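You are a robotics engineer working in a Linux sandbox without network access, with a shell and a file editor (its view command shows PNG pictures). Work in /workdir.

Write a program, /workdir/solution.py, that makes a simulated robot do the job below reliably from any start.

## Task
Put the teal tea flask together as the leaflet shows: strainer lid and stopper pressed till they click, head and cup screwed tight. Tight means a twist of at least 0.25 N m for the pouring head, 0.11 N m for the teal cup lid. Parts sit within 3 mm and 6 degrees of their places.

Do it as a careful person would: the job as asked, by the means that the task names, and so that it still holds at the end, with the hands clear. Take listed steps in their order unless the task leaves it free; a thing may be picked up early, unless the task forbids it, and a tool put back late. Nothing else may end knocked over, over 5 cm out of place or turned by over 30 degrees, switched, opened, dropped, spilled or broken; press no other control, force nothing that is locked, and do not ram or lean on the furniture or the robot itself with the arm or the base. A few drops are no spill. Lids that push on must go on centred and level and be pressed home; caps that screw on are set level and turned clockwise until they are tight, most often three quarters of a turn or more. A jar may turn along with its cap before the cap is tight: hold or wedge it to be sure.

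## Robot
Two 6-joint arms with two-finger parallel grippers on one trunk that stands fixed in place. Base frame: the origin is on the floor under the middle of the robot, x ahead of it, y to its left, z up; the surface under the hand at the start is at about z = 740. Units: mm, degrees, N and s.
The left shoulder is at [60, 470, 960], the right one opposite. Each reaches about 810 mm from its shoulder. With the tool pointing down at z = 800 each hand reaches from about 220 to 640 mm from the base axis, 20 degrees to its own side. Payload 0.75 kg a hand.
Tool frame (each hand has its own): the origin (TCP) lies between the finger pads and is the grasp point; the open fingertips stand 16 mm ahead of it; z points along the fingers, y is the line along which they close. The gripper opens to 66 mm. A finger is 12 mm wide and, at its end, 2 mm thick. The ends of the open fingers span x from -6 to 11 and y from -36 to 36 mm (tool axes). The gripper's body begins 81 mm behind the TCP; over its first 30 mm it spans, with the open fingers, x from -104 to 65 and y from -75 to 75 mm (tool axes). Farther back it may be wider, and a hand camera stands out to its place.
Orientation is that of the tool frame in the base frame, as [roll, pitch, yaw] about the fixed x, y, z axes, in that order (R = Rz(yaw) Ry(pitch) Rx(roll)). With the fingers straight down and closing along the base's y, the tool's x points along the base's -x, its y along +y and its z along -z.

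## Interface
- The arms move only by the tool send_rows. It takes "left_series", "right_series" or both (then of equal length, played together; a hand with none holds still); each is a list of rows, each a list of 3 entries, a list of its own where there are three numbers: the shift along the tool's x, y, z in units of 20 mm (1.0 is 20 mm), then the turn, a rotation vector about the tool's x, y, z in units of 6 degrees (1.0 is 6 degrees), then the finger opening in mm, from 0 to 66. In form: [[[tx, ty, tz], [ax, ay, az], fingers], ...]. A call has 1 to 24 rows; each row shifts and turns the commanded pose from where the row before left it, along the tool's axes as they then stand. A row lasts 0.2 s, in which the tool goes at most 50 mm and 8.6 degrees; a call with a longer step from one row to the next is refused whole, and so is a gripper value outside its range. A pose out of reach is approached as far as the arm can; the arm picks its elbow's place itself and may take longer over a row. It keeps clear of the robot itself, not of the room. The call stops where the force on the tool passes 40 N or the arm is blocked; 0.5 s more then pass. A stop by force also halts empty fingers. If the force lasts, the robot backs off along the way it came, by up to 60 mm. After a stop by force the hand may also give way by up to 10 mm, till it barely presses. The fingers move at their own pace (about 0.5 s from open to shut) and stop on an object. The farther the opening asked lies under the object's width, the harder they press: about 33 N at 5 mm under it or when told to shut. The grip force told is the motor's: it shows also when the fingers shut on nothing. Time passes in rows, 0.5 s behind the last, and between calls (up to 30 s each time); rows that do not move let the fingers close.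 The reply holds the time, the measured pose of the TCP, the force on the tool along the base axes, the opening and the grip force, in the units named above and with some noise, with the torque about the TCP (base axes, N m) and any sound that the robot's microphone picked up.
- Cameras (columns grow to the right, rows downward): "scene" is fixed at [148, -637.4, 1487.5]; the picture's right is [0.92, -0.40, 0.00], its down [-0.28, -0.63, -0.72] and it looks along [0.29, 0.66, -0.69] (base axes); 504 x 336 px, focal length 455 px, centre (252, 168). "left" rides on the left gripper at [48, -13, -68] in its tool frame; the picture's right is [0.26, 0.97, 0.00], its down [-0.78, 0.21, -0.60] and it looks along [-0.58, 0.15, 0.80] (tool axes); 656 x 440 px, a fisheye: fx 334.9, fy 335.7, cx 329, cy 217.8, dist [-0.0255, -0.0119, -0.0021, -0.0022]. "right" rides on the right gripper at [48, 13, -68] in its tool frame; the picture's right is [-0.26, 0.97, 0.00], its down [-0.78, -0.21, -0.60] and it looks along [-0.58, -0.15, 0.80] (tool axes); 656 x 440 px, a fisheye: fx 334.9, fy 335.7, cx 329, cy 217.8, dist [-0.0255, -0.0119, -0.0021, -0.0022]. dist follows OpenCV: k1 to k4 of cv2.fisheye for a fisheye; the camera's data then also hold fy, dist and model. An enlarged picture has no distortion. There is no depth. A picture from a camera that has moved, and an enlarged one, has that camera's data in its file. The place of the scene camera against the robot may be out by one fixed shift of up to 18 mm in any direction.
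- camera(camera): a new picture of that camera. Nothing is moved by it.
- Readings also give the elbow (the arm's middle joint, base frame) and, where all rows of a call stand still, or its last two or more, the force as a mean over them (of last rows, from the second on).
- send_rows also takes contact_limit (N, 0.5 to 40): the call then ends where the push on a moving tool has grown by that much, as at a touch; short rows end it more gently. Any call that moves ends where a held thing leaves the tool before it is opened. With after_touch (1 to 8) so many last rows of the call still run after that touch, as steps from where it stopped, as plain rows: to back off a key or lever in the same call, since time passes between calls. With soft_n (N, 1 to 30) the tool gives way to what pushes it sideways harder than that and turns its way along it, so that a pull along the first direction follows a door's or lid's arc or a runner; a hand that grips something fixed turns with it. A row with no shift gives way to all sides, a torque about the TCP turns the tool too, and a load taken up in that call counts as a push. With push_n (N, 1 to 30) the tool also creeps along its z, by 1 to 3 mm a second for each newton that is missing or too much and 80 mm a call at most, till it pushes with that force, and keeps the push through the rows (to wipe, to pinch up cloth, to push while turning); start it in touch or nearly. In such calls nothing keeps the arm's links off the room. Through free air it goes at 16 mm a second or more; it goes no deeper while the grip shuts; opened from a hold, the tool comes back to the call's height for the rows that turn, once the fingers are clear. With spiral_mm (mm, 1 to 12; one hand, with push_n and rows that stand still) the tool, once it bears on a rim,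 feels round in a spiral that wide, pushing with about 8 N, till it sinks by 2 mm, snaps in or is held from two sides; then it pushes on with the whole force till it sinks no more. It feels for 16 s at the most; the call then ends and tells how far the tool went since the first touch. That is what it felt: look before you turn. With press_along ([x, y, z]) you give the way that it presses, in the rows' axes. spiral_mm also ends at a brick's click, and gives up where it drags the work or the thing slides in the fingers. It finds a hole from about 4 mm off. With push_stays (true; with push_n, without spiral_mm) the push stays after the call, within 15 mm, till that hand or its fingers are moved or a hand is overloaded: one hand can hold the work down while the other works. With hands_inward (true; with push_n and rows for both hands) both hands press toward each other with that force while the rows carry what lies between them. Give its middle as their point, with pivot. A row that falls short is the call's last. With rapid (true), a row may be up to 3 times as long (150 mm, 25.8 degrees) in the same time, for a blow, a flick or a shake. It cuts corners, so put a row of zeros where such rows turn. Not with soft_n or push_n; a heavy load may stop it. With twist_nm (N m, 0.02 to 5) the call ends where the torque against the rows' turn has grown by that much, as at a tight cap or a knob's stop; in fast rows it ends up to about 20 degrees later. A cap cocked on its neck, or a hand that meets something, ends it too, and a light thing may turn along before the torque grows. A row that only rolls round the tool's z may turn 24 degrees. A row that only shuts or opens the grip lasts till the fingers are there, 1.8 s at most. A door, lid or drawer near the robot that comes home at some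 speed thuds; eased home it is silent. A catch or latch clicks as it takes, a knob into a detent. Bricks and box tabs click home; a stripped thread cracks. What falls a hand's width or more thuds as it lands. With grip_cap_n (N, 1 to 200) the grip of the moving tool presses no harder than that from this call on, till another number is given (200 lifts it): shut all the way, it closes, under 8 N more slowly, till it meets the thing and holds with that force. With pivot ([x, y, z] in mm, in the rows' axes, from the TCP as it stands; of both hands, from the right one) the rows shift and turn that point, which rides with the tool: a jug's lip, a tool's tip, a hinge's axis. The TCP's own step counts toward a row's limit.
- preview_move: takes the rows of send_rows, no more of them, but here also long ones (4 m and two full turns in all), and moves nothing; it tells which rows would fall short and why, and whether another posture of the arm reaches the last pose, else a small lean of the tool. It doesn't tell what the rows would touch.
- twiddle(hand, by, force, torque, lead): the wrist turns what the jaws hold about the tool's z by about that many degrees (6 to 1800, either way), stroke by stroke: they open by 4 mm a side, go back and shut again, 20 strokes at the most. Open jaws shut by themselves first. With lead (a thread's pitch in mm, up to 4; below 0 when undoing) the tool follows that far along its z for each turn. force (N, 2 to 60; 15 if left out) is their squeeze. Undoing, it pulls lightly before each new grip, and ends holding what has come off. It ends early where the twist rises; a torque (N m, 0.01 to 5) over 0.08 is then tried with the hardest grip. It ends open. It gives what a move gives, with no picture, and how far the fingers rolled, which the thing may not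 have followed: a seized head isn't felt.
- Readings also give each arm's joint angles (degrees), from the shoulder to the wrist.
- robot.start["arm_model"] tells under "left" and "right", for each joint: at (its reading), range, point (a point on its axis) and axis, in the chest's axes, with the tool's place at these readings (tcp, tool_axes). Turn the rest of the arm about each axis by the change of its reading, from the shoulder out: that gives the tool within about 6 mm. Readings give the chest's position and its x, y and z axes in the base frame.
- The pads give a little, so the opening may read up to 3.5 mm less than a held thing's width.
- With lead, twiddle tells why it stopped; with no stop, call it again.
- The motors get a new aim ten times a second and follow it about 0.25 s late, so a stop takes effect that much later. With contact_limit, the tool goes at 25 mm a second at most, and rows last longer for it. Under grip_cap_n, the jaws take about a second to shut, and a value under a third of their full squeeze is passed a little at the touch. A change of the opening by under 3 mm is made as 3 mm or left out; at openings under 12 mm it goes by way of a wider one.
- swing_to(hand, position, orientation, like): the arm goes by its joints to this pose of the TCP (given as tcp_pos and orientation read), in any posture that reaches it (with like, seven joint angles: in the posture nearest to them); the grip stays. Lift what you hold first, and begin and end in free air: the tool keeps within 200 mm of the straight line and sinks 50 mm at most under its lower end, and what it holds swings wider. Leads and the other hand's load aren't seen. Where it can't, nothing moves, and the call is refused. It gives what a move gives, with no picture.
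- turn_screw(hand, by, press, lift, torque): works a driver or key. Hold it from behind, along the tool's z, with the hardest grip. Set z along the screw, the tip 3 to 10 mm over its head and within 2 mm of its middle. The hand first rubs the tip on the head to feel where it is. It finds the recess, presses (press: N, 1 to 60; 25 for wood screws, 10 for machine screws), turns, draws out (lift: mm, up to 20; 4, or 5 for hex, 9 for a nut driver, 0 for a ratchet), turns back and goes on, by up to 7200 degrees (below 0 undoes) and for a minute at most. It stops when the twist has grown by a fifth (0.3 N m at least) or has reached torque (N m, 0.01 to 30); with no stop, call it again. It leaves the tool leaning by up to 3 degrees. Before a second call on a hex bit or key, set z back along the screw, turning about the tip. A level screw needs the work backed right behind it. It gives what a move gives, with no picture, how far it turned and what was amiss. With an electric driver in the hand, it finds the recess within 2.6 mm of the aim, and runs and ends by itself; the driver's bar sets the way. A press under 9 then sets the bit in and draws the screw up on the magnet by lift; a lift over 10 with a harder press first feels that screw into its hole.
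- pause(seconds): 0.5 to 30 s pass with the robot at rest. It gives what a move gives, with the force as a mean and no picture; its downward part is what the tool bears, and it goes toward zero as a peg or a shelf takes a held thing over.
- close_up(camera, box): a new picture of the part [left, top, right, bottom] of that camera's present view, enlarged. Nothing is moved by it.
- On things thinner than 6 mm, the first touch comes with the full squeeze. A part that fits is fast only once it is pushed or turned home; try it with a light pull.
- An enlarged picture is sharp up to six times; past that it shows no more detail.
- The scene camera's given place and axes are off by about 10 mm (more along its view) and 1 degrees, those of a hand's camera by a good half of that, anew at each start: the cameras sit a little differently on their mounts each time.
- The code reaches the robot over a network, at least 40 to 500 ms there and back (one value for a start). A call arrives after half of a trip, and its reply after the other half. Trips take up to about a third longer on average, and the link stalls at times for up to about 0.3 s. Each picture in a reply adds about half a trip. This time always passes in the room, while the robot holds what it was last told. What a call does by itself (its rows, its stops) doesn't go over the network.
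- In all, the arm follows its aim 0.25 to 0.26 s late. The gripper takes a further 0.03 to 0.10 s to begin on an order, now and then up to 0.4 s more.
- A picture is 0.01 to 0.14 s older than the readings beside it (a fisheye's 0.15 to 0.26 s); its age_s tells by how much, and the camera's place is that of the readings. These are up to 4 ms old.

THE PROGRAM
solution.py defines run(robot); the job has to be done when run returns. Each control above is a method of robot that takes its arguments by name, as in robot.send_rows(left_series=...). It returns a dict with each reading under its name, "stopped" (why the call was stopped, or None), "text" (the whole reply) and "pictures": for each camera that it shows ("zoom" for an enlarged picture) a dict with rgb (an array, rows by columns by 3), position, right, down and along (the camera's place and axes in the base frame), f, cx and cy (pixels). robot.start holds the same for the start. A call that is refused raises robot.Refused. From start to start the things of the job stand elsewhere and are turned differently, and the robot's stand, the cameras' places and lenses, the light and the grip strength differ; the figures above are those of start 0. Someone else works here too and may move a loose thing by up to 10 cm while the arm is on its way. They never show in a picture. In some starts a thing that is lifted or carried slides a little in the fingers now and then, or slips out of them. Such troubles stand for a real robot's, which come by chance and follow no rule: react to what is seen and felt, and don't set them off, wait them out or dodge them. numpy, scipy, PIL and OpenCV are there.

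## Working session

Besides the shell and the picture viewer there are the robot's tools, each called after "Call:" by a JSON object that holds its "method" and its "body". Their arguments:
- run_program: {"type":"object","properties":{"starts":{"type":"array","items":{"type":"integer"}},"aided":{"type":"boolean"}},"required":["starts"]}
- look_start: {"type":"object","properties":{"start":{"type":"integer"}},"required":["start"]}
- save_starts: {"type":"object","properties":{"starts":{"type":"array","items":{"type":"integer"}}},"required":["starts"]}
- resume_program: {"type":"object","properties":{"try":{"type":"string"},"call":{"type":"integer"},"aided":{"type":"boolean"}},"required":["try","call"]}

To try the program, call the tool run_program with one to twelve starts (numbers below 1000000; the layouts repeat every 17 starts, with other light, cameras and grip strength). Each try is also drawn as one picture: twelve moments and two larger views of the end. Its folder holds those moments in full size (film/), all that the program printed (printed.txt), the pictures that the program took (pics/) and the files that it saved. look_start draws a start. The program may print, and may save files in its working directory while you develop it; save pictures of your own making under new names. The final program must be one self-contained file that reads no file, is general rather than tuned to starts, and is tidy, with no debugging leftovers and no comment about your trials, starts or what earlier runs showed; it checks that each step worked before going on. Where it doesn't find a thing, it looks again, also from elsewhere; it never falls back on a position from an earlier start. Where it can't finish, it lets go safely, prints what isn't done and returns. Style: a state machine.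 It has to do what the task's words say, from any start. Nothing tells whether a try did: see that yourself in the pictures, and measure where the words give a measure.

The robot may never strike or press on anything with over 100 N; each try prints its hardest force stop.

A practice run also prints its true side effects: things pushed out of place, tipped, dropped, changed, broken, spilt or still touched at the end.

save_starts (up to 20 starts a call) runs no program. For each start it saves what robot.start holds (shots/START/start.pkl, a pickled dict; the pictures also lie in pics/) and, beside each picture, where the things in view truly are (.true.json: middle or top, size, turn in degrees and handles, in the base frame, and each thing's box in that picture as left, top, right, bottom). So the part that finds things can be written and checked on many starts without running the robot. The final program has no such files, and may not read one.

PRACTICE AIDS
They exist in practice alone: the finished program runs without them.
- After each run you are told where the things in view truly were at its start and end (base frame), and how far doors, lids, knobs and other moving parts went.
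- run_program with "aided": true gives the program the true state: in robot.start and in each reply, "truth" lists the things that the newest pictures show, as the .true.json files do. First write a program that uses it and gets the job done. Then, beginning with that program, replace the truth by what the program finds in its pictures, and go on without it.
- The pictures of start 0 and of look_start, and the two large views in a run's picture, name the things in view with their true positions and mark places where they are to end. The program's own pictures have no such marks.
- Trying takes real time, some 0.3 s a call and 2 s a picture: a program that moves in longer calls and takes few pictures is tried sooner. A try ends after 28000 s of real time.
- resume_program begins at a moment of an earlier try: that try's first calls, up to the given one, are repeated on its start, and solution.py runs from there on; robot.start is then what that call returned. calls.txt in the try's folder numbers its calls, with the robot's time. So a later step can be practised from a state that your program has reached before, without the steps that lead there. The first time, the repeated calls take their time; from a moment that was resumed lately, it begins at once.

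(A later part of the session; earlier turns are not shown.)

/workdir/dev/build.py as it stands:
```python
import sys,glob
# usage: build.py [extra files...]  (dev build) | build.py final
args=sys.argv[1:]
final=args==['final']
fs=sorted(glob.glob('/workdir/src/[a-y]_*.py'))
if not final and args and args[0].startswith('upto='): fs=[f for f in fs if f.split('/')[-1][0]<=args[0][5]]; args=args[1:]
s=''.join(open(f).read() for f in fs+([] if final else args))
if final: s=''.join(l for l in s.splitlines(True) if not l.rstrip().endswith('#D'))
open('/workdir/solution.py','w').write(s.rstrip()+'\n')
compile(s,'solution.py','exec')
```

View /tmp/a.png

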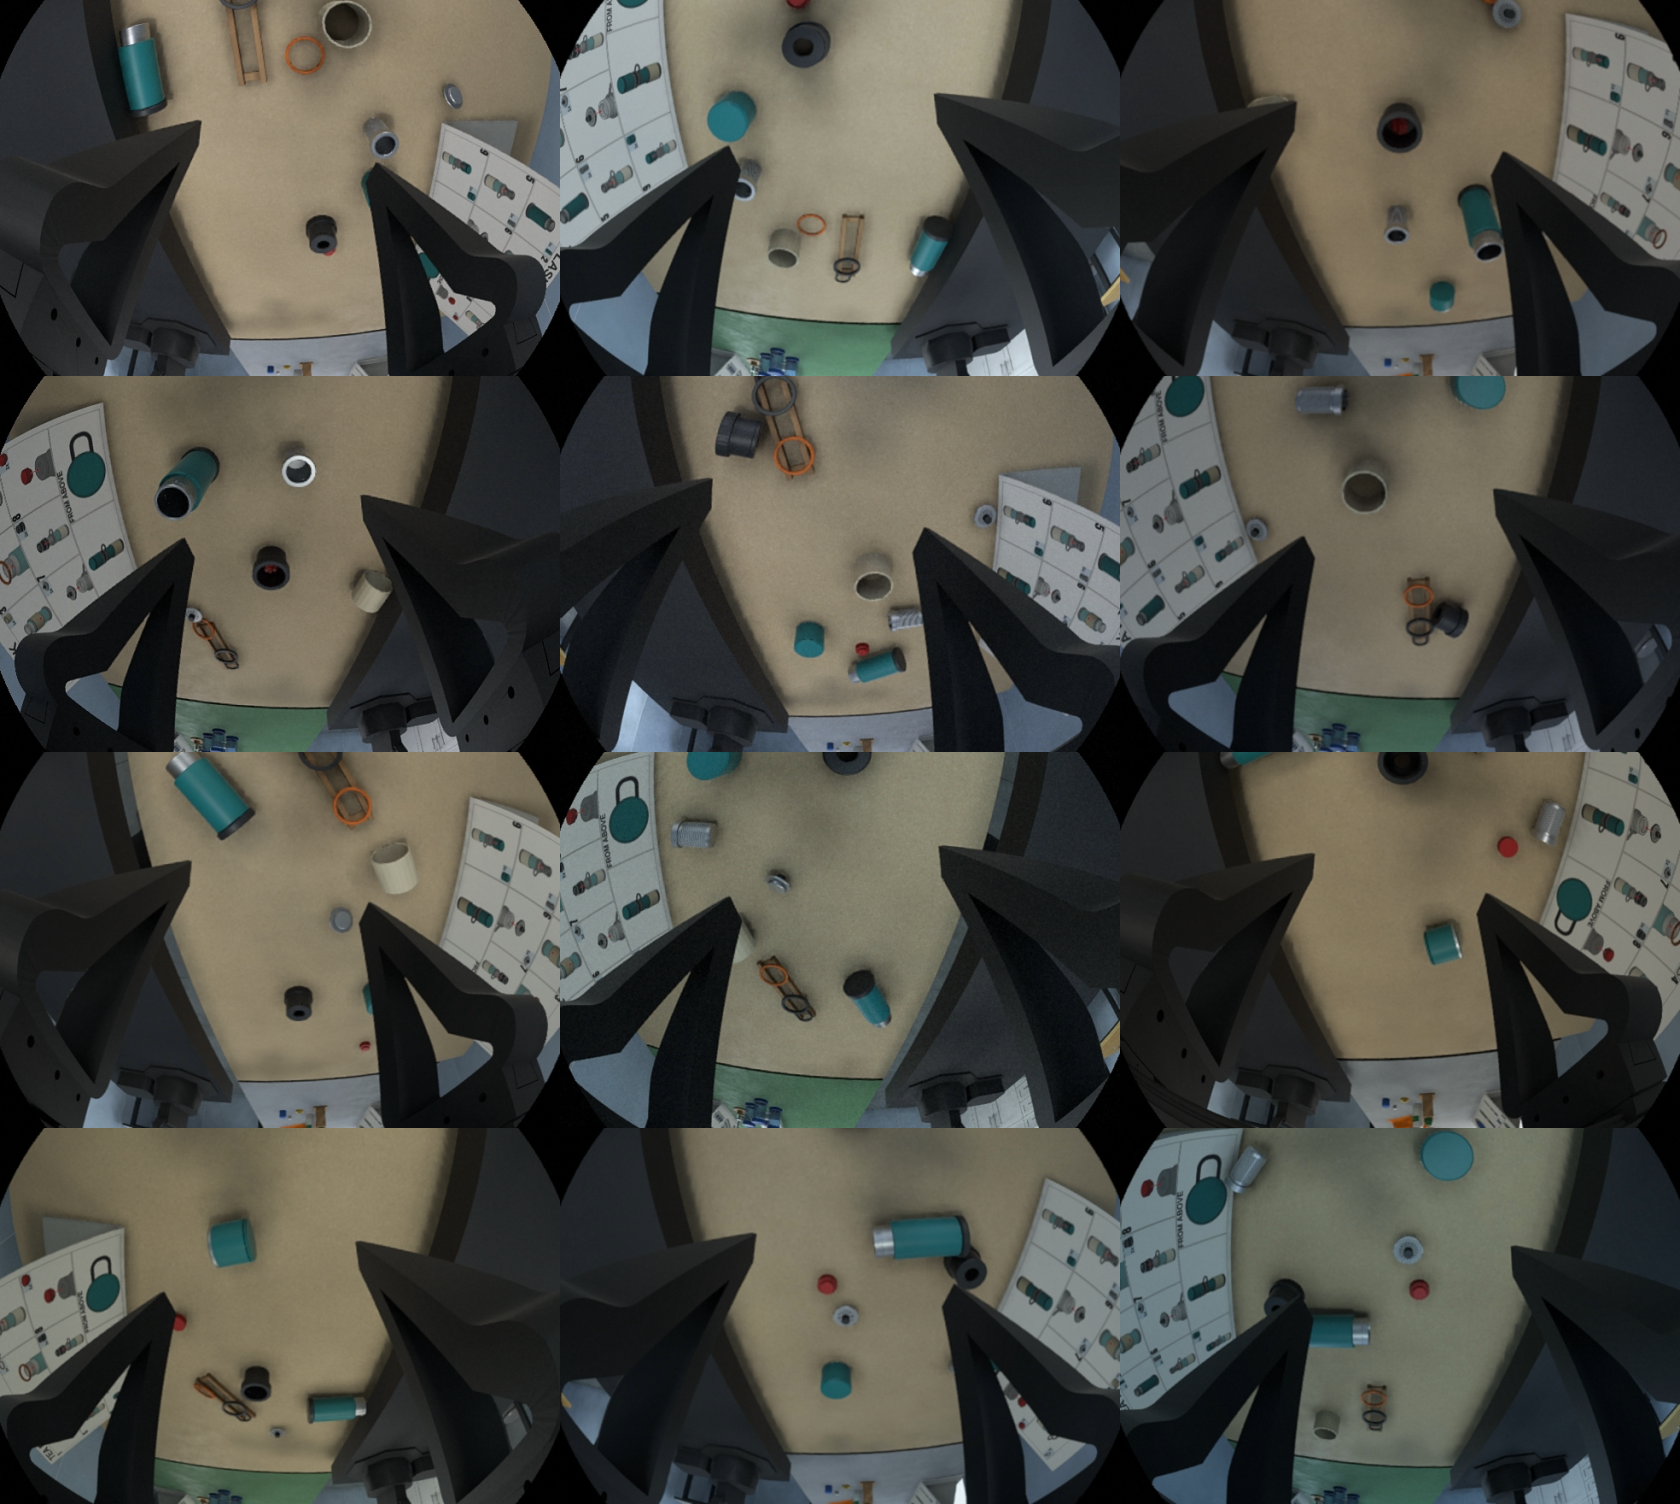

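```bash
cd /workdir && python3 dev/build.py dev/devlog.py && wc -l src/*.py solution.py && ls runs | tail -30
```

```text
   124 src/a_base.py
   294 src/b_vision.py
   256 src/c_arm.py
   135 src/d_bench.py
   169 src/e_plan.py
   598 src/f_job.py
    13 src/y_run.py
  1675 solution.py
  3264 total
026_start24
026_start26
026_start30
026_start7
026_start9
027_start9
028_start35
028_start36
028_start37
028_start38
028_start40
028_start41
028_start43
028_start44
028_start45
028_start47
028_start48
028_start50
029_start36
030_start50
031_start36
032_start36
033_start50
034_start36
035_start0
035_start12
035_start15
035_start3
035_start5
035_start8
```

```bash
cd /workdir && cat src/a_base.py src/c_arm.py
```

```text
"""Puts the tea flask together with two arms, guided by the two hand cameras.

Units are mm, degrees and N. Positions are in the base frame unless named otherwise.
"""
from collections import namedtuple
from contextlib import suppress

import cv2
import numpy as np
from scipy.ndimage import gaussian_filter1d
from scipy.spatial import ConvexHull
from scipy.spatial.transform import Rotation

TABLE = 740.0
UP = np.array([0.0, 0.0, 1.0])
CIRCLE = np.array([[np.cos(a), np.sin(a), 0] for a in np.radians(np.arange(0, 360, 20))])


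class Trouble(Exception):
    """A step has not worked; the state machine decides what comes next."""


class Stopped(Trouble):
    """The robot has cut a move short."""


class Caught(Trouble):
    """The part in the fingers has missed its way onto the flask."""


# ---------------------------------------------------------------- kinematics

SIGN = {"left": 1, "right": -1}
SHOULDER = {side: np.array([60.0, 470.0 * sign, 960.0]) for side, sign in SIGN.items()}
FLANGE = np.array([[0.0, 0, 1], [0, 1, 0], [-1, 0, 0]])
JOINT_LOW = np.array([-170, -98, 22, -170, -100, -168])
JOINT_HIGH = np.array([170, 66, 165, 170, 120, 168])


def unit(v):
    return v / np.linalg.norm(v, axis=-1, keepdims=True)


def turn(vector):
    return Rotation.from_rotvec(vector).as_matrix()


def spin(axis, degrees):
    """Rotation about the x (0), y (1) or z (2) axis."""
    c, s = np.cos(np.radians(degrees)), np.sin(np.radians(degrees))
    i, j = (axis + 1) % 3, (axis + 2) % 3
    matrix = np.eye(3)
    matrix[i, i], matrix[j, j], matrix[i, j], matrix[j, i] = c, c, -s, s
    return matrix


def heading(v):
    return np.degrees(np.arctan2(v[1], v[0]))


def wrap(degrees):
    return (degrees + 180) % 360 - 180


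def tilt(axis):
    return np.degrees(np.arccos(np.clip(axis[2], -1, 1)))


def toward(axis):
    """The least rotation that takes the upright to this axis."""
    return turn(np.cross(UP, axis) / np.sinc(tilt(axis) / 180))


def leaning(yaw, pitch):
    """Tool axes with the fingers down and then swung by pitch toward the heading yaw."""
    return spin(2, yaw) @ spin(1, -pitch) @ np.diag([-1.0, 1, -1])


def chain(side, q):
    """The TCP, the tool's axes, and a point and the axis of each joint."""
    shoulder = SHOULDER[side]
    waist = spin(2, q[0])
    upper = waist @ spin(1, q[1])
    fore = upper @ spin(1, q[2] - 90)
    rolled = fore @ spin(0, q[3])
    hand = rolled @ spin(1, q[4])
    elbow = shoulder + upper @ [60, 0, 300]
    wrist = elbow + 300 * fore[:, 0]
    points = np.array([shoulder, shoulder, elbow, wrist, wrist, wrist])
    axes = np.array([UP, waist[:, 1], waist[:, 1], fore[:, 0], rolled[:, 1], hand[:, 0]])
    return wrist + 200 * hand[:, 0], hand @ spin(0, q[5]) @ FLANGE, points, axes


def forward(side, q):
    return chain(side, q)[:2]


def jacobian(side, q, point=None):
    """How a point that rides with the tool moves, in mm for each radian of the joints."""
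    tcp, _, points, axes = chain(side, q)
    return np.cross(axes, (tcp if point is None else point) - points).T


def inverse(side, p, R, roll):
    """Joint angles with the elbow up and the forearm nearest to this roll, or None out of reach."""
    wrist = p - 200 * R[:, 2] - SHOULDER[side]
    out, distance, upper = np.hypot(*wrist[:2]), np.linalg.norm(wrist), np.hypot(60, 300)
    cosine = (upper ** 2 + distance ** 2 - 300 ** 2) / (2 * upper * distance)
    if abs(cosine) > 1:
        return None
    rise = np.arctan2(wrist[2], out) + np.arccos(cosine)
    q0, q1 = heading(wrist), np.degrees(np.arctan2(300, 60) - rise)
    q2 = 90 - q1 - heading([out - upper * np.cos(rise), wrist[2] - upper * np.sin(rise)])
    M = (spin(2, q0) @ spin(1, q1 + q2 - 90)).T @ R @ FLANGE.T
    q3, q4, q5 = heading([-M[2, 0], M[1, 0]]), tilt(M[::-1, 0]), heading([M[0, 2], M[0, 1]])
    if abs(wrap(q3 - roll)) > 90:
        q3, q4, q5 = wrap(q3 + 180), -q4, wrap(q5 + 180)
    return np.array([q0, q1, q2, q3, q4, q5])


def gravity_levers(side, q):
    """Level distance in metres by which the TCP overhangs each joint."""
    return -jacobian(side, q)[2] / 1000


# ---------------------------------------------------------------------- arms

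OPEN = 66.0
TIPS = np.array([3.3, 0.0, 16.0])       # the point between the fingertips, in the tool frame
STIFFNESS = np.array([100.0, 280, 230, 80, 100, 10])    # N m for each radian
CAMERA_PLACE = {side: np.array([47.5, -12.5 * sign, -67.25]) for side, sign in SIGN.items()}
CAMERA_AXES = {side: Rotation.from_matrix([[0.2567 * sign, 0.9665, 0], [-0.7751, 0.206 * sign, -0.5973],
                                           [-0.5773, 0.1531 * sign, 0.802]]).as_matrix()
               for side, sign in SIGN.items()}
# One finger, y counted from its gripping face: the corners of its tip, then points farther back.
FINGER = np.array([[8.0, 0, 15.95], [8.45, 1.85, 15.7], [-1.4, -0.1, 15.7], [-21.3, 5.55, -40],
                   [17.8, 22.3, -30], [17.1, 5.0, -30], [-1.4, 1.85, 15.7], [-21.3, 26, -40]])
FINGER_ROOT = np.array([[x, y, z] for x, z in ((17, -30), (23, -48), (23, -75), (-32, -75), (-21, -40))
                        for y in (8, 33)], float)


def finger_points(points, which, opening):
    return (points + [0, opening / 2, 0]) * [1, which, 1]


def finger_edges(opening):
    """Points on the outlines of both fingers, with tangents that have the finger on one side."""
    points, tangents = [], []
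    for which in (-1, 1):
        corners = finger_points(FINGER, which, opening)
        for a, b, first, last, count, way in ((0, 2, 0.1, 0.9, 14, 1), (2, 3, 0.02, 0.8, 30, 1),
                                              (1, 4, 0.03, 0.8, 26, -1)):
            line = corners[b] - corners[a]
            points.append(corners[a] + np.linspace(first, last, count)[:, None] * line)
            tangents.append(np.tile(unit(line) * way * which, (count, 1)))
    return np.vstack(points), np.vstack(tangents)


def lag(side, q, ways):
    """By how much the joints stay off their aims after moving the given ways (-1, 0 or 1)."""
    lever = gravity_levers(side, q)
    sag = np.array([0, 0.08 + 2.9 * lever[1], 0.25, 0, 0.05 + 1.7 * lever[4], 0])
    friction = np.array([0.12, 0.42 + 1.3 * lever[1], 0.3, 0.18, 0.2, 0.2])
    return sag - friction * ways


class Arm:
    """One arm with its camera. Poses are true ones: the readings less the errors learnt so far."""

    def __init__(self, robot, side):
        self.robot, self.side = robot, side
        self.errors = np.zeros(11)      # six joint offsets, three sags, two leans of the tool
        self.mount = np.zeros(6)        # how the camera sits off its given place
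        self.grip, self.ways, self.snapped = OPEN, np.zeros(6), False
        self.lens = robot.start["pictures"][side]
        self.read(robot.start)
        self.aim = self.q.copy()

    def read(self, reply):
        q = np.delete(reply[self.side + "_joint angles"], 2) * self.mirror()
        rates = np.radians(jacobian(self.side, q))
        miss = reply[self.side + "_tcp_pos"] - forward(self.side, q)[0]
        self.q = q + rates.T @ np.linalg.solve(rates @ rates.T + 4 * np.eye(3), miss)
        self.width = reply[self.side + "_gripper_width"]
        self.force = np.array(reply.get(self.side + "_mean force", reply[self.side + "_contact_force"]))  #D
        self.twist = -forward(self.side, self.q)[1][:, 2] @ reply[self.side + "_torque"]
        self.snapped |= any(word in str(reply.get("heard")) for word in ("snap", "click"))
        if reply.get("heard"): log("   HEARD", reply["heard"])  #D
        self.reply = reply  #D

    def call(self, control, **arguments):
        """Uses a control of the robot that moves this arm."""
        try:
            reply = control(**arguments)
        except self.robot.Refused as refusal:
            raise Trouble(f"the {self.side} arm refused a move: {refusal}") from None
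        self.read(reply)
        if reply["stopped"]:
            log("   STOP", self.side, reply["stopped"], self.force, self.width)  #D
            self.aim, self.ways = self.q.copy(), np.zeros(6)
            raise Stopped(f"the {self.side} arm was {reply['stopped']}")

    def mirror(self):
        return np.array([-SIGN[self.side], 1, 1, -SIGN[self.side], 1, -SIGN[self.side]])

    def offsets(self, q):
        offsets = self.errors[:6].copy()
        offsets[[1, 2, 4]] += self.errors[6:9] * gravity_levers(self.side, q)[[1, 2, 4]]
        return offsets

    def pose(self, q=None):
        q = self.q if q is None else q
        p, R = forward(self.side, q + self.offsets(q))
        return p, R @ turn(np.radians([*self.errors[9:], 0]))

    def solve(self, p, R, roll=0.0):
        """The joint readings at which the tool truly has this pose, or None."""
        q = inverse(self.side, p, R @ turn(-np.radians([*self.errors[9:], 0])), roll)
        if q is None:
            return None
        q = q - self.offsets(q)
        return q if ((q > JOINT_LOW) & (q < JOINT_HIGH)).all() else None

    def joints_for(self, p, R, roll=0.0):
        q = self.solve(p, R, roll)
        if q is None:
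            raise Trouble(f"a pose is out of the {self.side} arm's reach")
        return q

    # moving

    def send(self, aims, rest=0, **options):
        """Plays joint aims as rows, then rests for so many rows."""
        rows = []
        for aim in aims:
            (p0, R0), (p1, R1) = forward(self.side, self.aim), forward(self.side, aim)
            angle = Rotation.from_matrix(R0.T @ R1).magnitude()
            count = int(max(np.linalg.norm(p1 - p0) / 40, np.degrees(angle) / 7.5)) + 1
            for between in np.linspace(self.aim, aim, count + 1)[1:]:
                p1, R1 = forward(self.side, between)
                roll = Rotation.from_matrix(R0.T @ R1).as_rotvec(degrees=True)
                rows.append([(R0.T @ (p1 - p0) / 20).tolist(), (roll / 6).tolist(), self.grip])
                p0, R0 = p1, R1
            self.aim = np.array(aim)
        self.play(rows + [[[0, 0, 0], [0, 0, 0], self.grip]] * rest, **options)

    def play(self, rows, **options):
        for first in range(0, len(rows), 24):
            self.call(self.robot.send_rows, **{self.side + "_series": rows[first:first + 24]}, **options)

    def swing(self, q):
        """Goes through free air by the joints; this also makes the aim known again after a stop."""
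        if abs(q[4] - self.q[4]) > 100:     # so long a swing of the wrist bows too far for one go
            self.swing(max((self.q + share * (q - self.q) for share in (0.4, 0.6)), key=lambda mid: abs(mid[4])))
        ways = np.sign(q - self.q) * (np.abs(q - self.q) > 0.5)
        aim = q - lag(self.side, q, ways)
        p, R = forward(self.side, aim)
        self.call(self.robot.swing_to, hand=self.side, position=p.tolist(),
                  orientation=Rotation.from_matrix(R).as_euler("xyz", degrees=True).tolist(),
                  like=np.insert(aim * self.mirror(), 2, 0).tolist())
        self.aim, self.ways = aim, ways

    def roll(self, degrees, pace, lead=0.0, rest=0, **options):
        """Turns the tool clockwise about its z by so many degrees a row, and follows a thread's lead."""
        count, (p, R) = int(abs(degrees) / pace) + 1, forward(self.side, self.aim)
        advance = lead * degrees / 360
        aim = inverse(self.side, p + advance * R[:, 2], R @ spin(2, degrees), self.aim[3])
        self.aim = self.aim + [0, 0, 0, 0, 0, degrees] if aim is None else aim
        self.play([[[0, 0, advance / count / 20], [0, 0, degrees / count / 6], self.grip]] * count
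                  + [[[0, 0, 0], [0, 0, 0], self.grip]] * rest, **options)

    def glide(self, p, R, step=12.0, rest=2):
        """Goes in a straight line; each joint's aim leads by that joint's friction."""
        p0, R0 = self.pose()
        roll = Rotation.from_matrix(R0.T @ R).as_rotvec()
        count = int(max(np.linalg.norm(p - p0) / step, np.degrees(np.linalg.norm(roll)) / 6)) + 1
        path = [self.q]
        for share in np.linspace(0, 1, count + 1)[1:]:
            path.append(self.joints_for(p0 + (p - p0) * share, R0 @ turn(roll * share), path[-1][3]))
        ways = np.clip(np.diff(path, axis=0) * count / 0.4, -1, 1)
        aims = [q - lag(self.side, q, w) for q, w in zip(path, [ways[0], *ways])]
        self.ways = ways[-1]
        self.send(aims, rest)
        if np.linalg.norm(self.pose()[0] - p) > 18:
            self.aim = self.q.copy()
            raise Trouble(f"the {self.side} hand has fallen short of its place")

    def settle(self, p, R, point, across, along):
        """Nudges the lighter joints till a point that rides with the tool is where this pose has it."""
        weights = 1 / np.array([across / 2, across / 2, along, 0.4, 0.4, 2]) ** 2
        stiffness = 1 / np.array([0.2, 1e-3, 0.5, 0.3, 0.5, 1e-3]) ** 2
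        for attempt in range(14):
            now_p, now_R = self.pose()
            miss = np.r_[p + R @ point - now_p - now_R @ point, Rotation.from_matrix(R @ now_R.T).as_rotvec(degrees=True)]
            log("      settle", miss)  #D
            if max(np.hypot(*miss[:2]) / across, abs(miss[2]) / along) < 1 + 0.12 * attempt:
                return
            if np.linalg.norm(miss[:3]) > max(14 - 2 * attempt, 6):
                break
            rates = np.vstack([np.radians(jacobian(self.side, self.q, now_p + now_R @ point)), chain(self.side, self.q)[3].T])
            step = np.linalg.solve(rates.T * weights @ rates + np.diag(stiffness), rates.T * weights @ miss)
            ways = np.where(np.abs(step) > 0.03, np.sign(step), self.ways)
            turnabout = lag(self.side, self.q, ways) - lag(self.side, self.q, self.ways)
            self.ways = ways
            self.send([self.aim + 0.8 * step - 0.5 * turnabout], 5)
        raise Trouble(f"the {self.side} hand doesn't get to its place")

    def pressing(self, force, point):
        """How far the aims must lead for a point of the tool to press straight down with this force."""
        p, R = self.pose()
        return np.degrees(-force * jacobian(self.side, self.q, p + R @ point)[2] / 1000 / STIFFNESS)

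    def set_grip(self, opening, force=200):
        self.grip = float(opening)
        self.send([], 1, grip_cap_n=force)

    # looking

    def view(self, picture, screens=()):
        """Gives a picture of this arm's camera its true place, with the fingers as screens."""
        given_R = np.array([picture["right"], picture["down"], picture["along"]]).T @ CAMERA_AXES[self.side]
        given_R = Rotation.from_matrix(given_R).as_matrix()
        (read_p, read_R), (true_p, true_R) = forward(self.side, self.q), self.pose()
        fix = true_R @ read_R.T
        p = true_p + fix @ (picture["position"] - given_R @ CAMERA_PLACE[self.side] - read_p)
        view = self.view_from(p, fix @ given_R, picture, screens)
        view.arm, view.q = self, self.q.copy()
        view.screens += [Block(finger_points(piece, which, self.width) @ view.R.T + p)
                         for piece in (FINGER, FINGER_ROOT) for which in (-1, 1)]
        return view

    def view_from(self, p, R, picture, screens=()):
        view = View(picture, p + R @ (CAMERA_PLACE[self.side] + self.mount[:3]),
                    CAMERA_AXES[self.side] @ turn(self.mount[3:]).T @ R.T, screens)
        view.p, view.R = p, R
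        return view

    def overview(self):
        return self.view(self.robot.camera(camera=self.side)["pictures"][self.side])

    def look(self, solids, margin, screens=()):
        """An enlarged picture of the solids with so much room round them."""
        wide = self.view_from(*self.pose(), self.lens)
        pixels = wide.project(np.vstack([s.at(z) + (s.shape.radius + margin) * CIRCLE for s in solids
                                         for z in (-margin / 2, s.shape.height + margin / 2)]))
        size = np.array(wide.image.shape[1::-1])
        low = np.clip(pixels.min(0), [50, 0], size - [110, 60])
        high = np.clip(pixels.max(0), low + 60, size - [50, 0])
        box = [int(v) for v in (*low, *high)]
        return self.view(self.robot.close_up(camera=self.side, box=box)["pictures"]["zoom"], screens)

    def find_fingertips(self, pictures):
        """Learns how the camera sits on its mount from pictures of the fingers at known openings."""
        self.mount = np.zeros(6)
        steps = np.arange(-22.5, 23, 1.5)
        shifts = np.stack(np.meshgrid(steps, steps, steps), -1).reshape(-1, 3)
        votes = 0
        for picture, opening in pictures:
            view, (points, tangents) = self.view_from(np.zeros(3), np.eye(3), picture), finger_edges(opening)
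            grey = cv2.GaussianBlur(np.log(picture["rgb"].sum(2, dtype=np.float32) + 30), (0, 0), view.f / 130)
            slope = np.dstack([cv2.Sobel(grey, cv2.CV_32F, *d) for d in ((1, 0), (0, 1))]) * view.f / 1040
            for point, tangent in zip(points[::2], tangents[::2]):
                pixels, _, across = view.trace(point - shifts, tangent)
                inside = view.inside(pixels)
                found = slope[tuple((pixels * inside[:, None]).round().astype(int).T[::-1])]
                size = np.linalg.norm(found, axis=1) + 1e-6
                votes = votes + inside * (-(found * across).sum(1) / size).clip(0) ** 8 * size / (size + 0.1)
        self.mount[:3] = shifts[votes.argmax()]
        prior = 1 / np.array([8, 8, 8, 0.008, 0.008, 0.008]) ** 2
        for reach, width in ((10, 4), (6, 2), (4, 1), (3, 0.7)):
            found = []
            for picture, opening in pictures:
                view, (points, tangents) = self.view_from(np.zeros(3), np.eye(3), picture), finger_edges(opening)
                shown = view.shows(points)
                motions = [*-np.eye(3), *(np.cross(points[shown] - view.eye, axis) for axis in np.eye(3))]
                found.append(view.edges(points[shown], tangents[shown], motions, reach))
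            motion, score = snap(*(np.vstack(part) for part in zip(*found)), width, prior, self.mount)
            self.mount += motion
        return score
```

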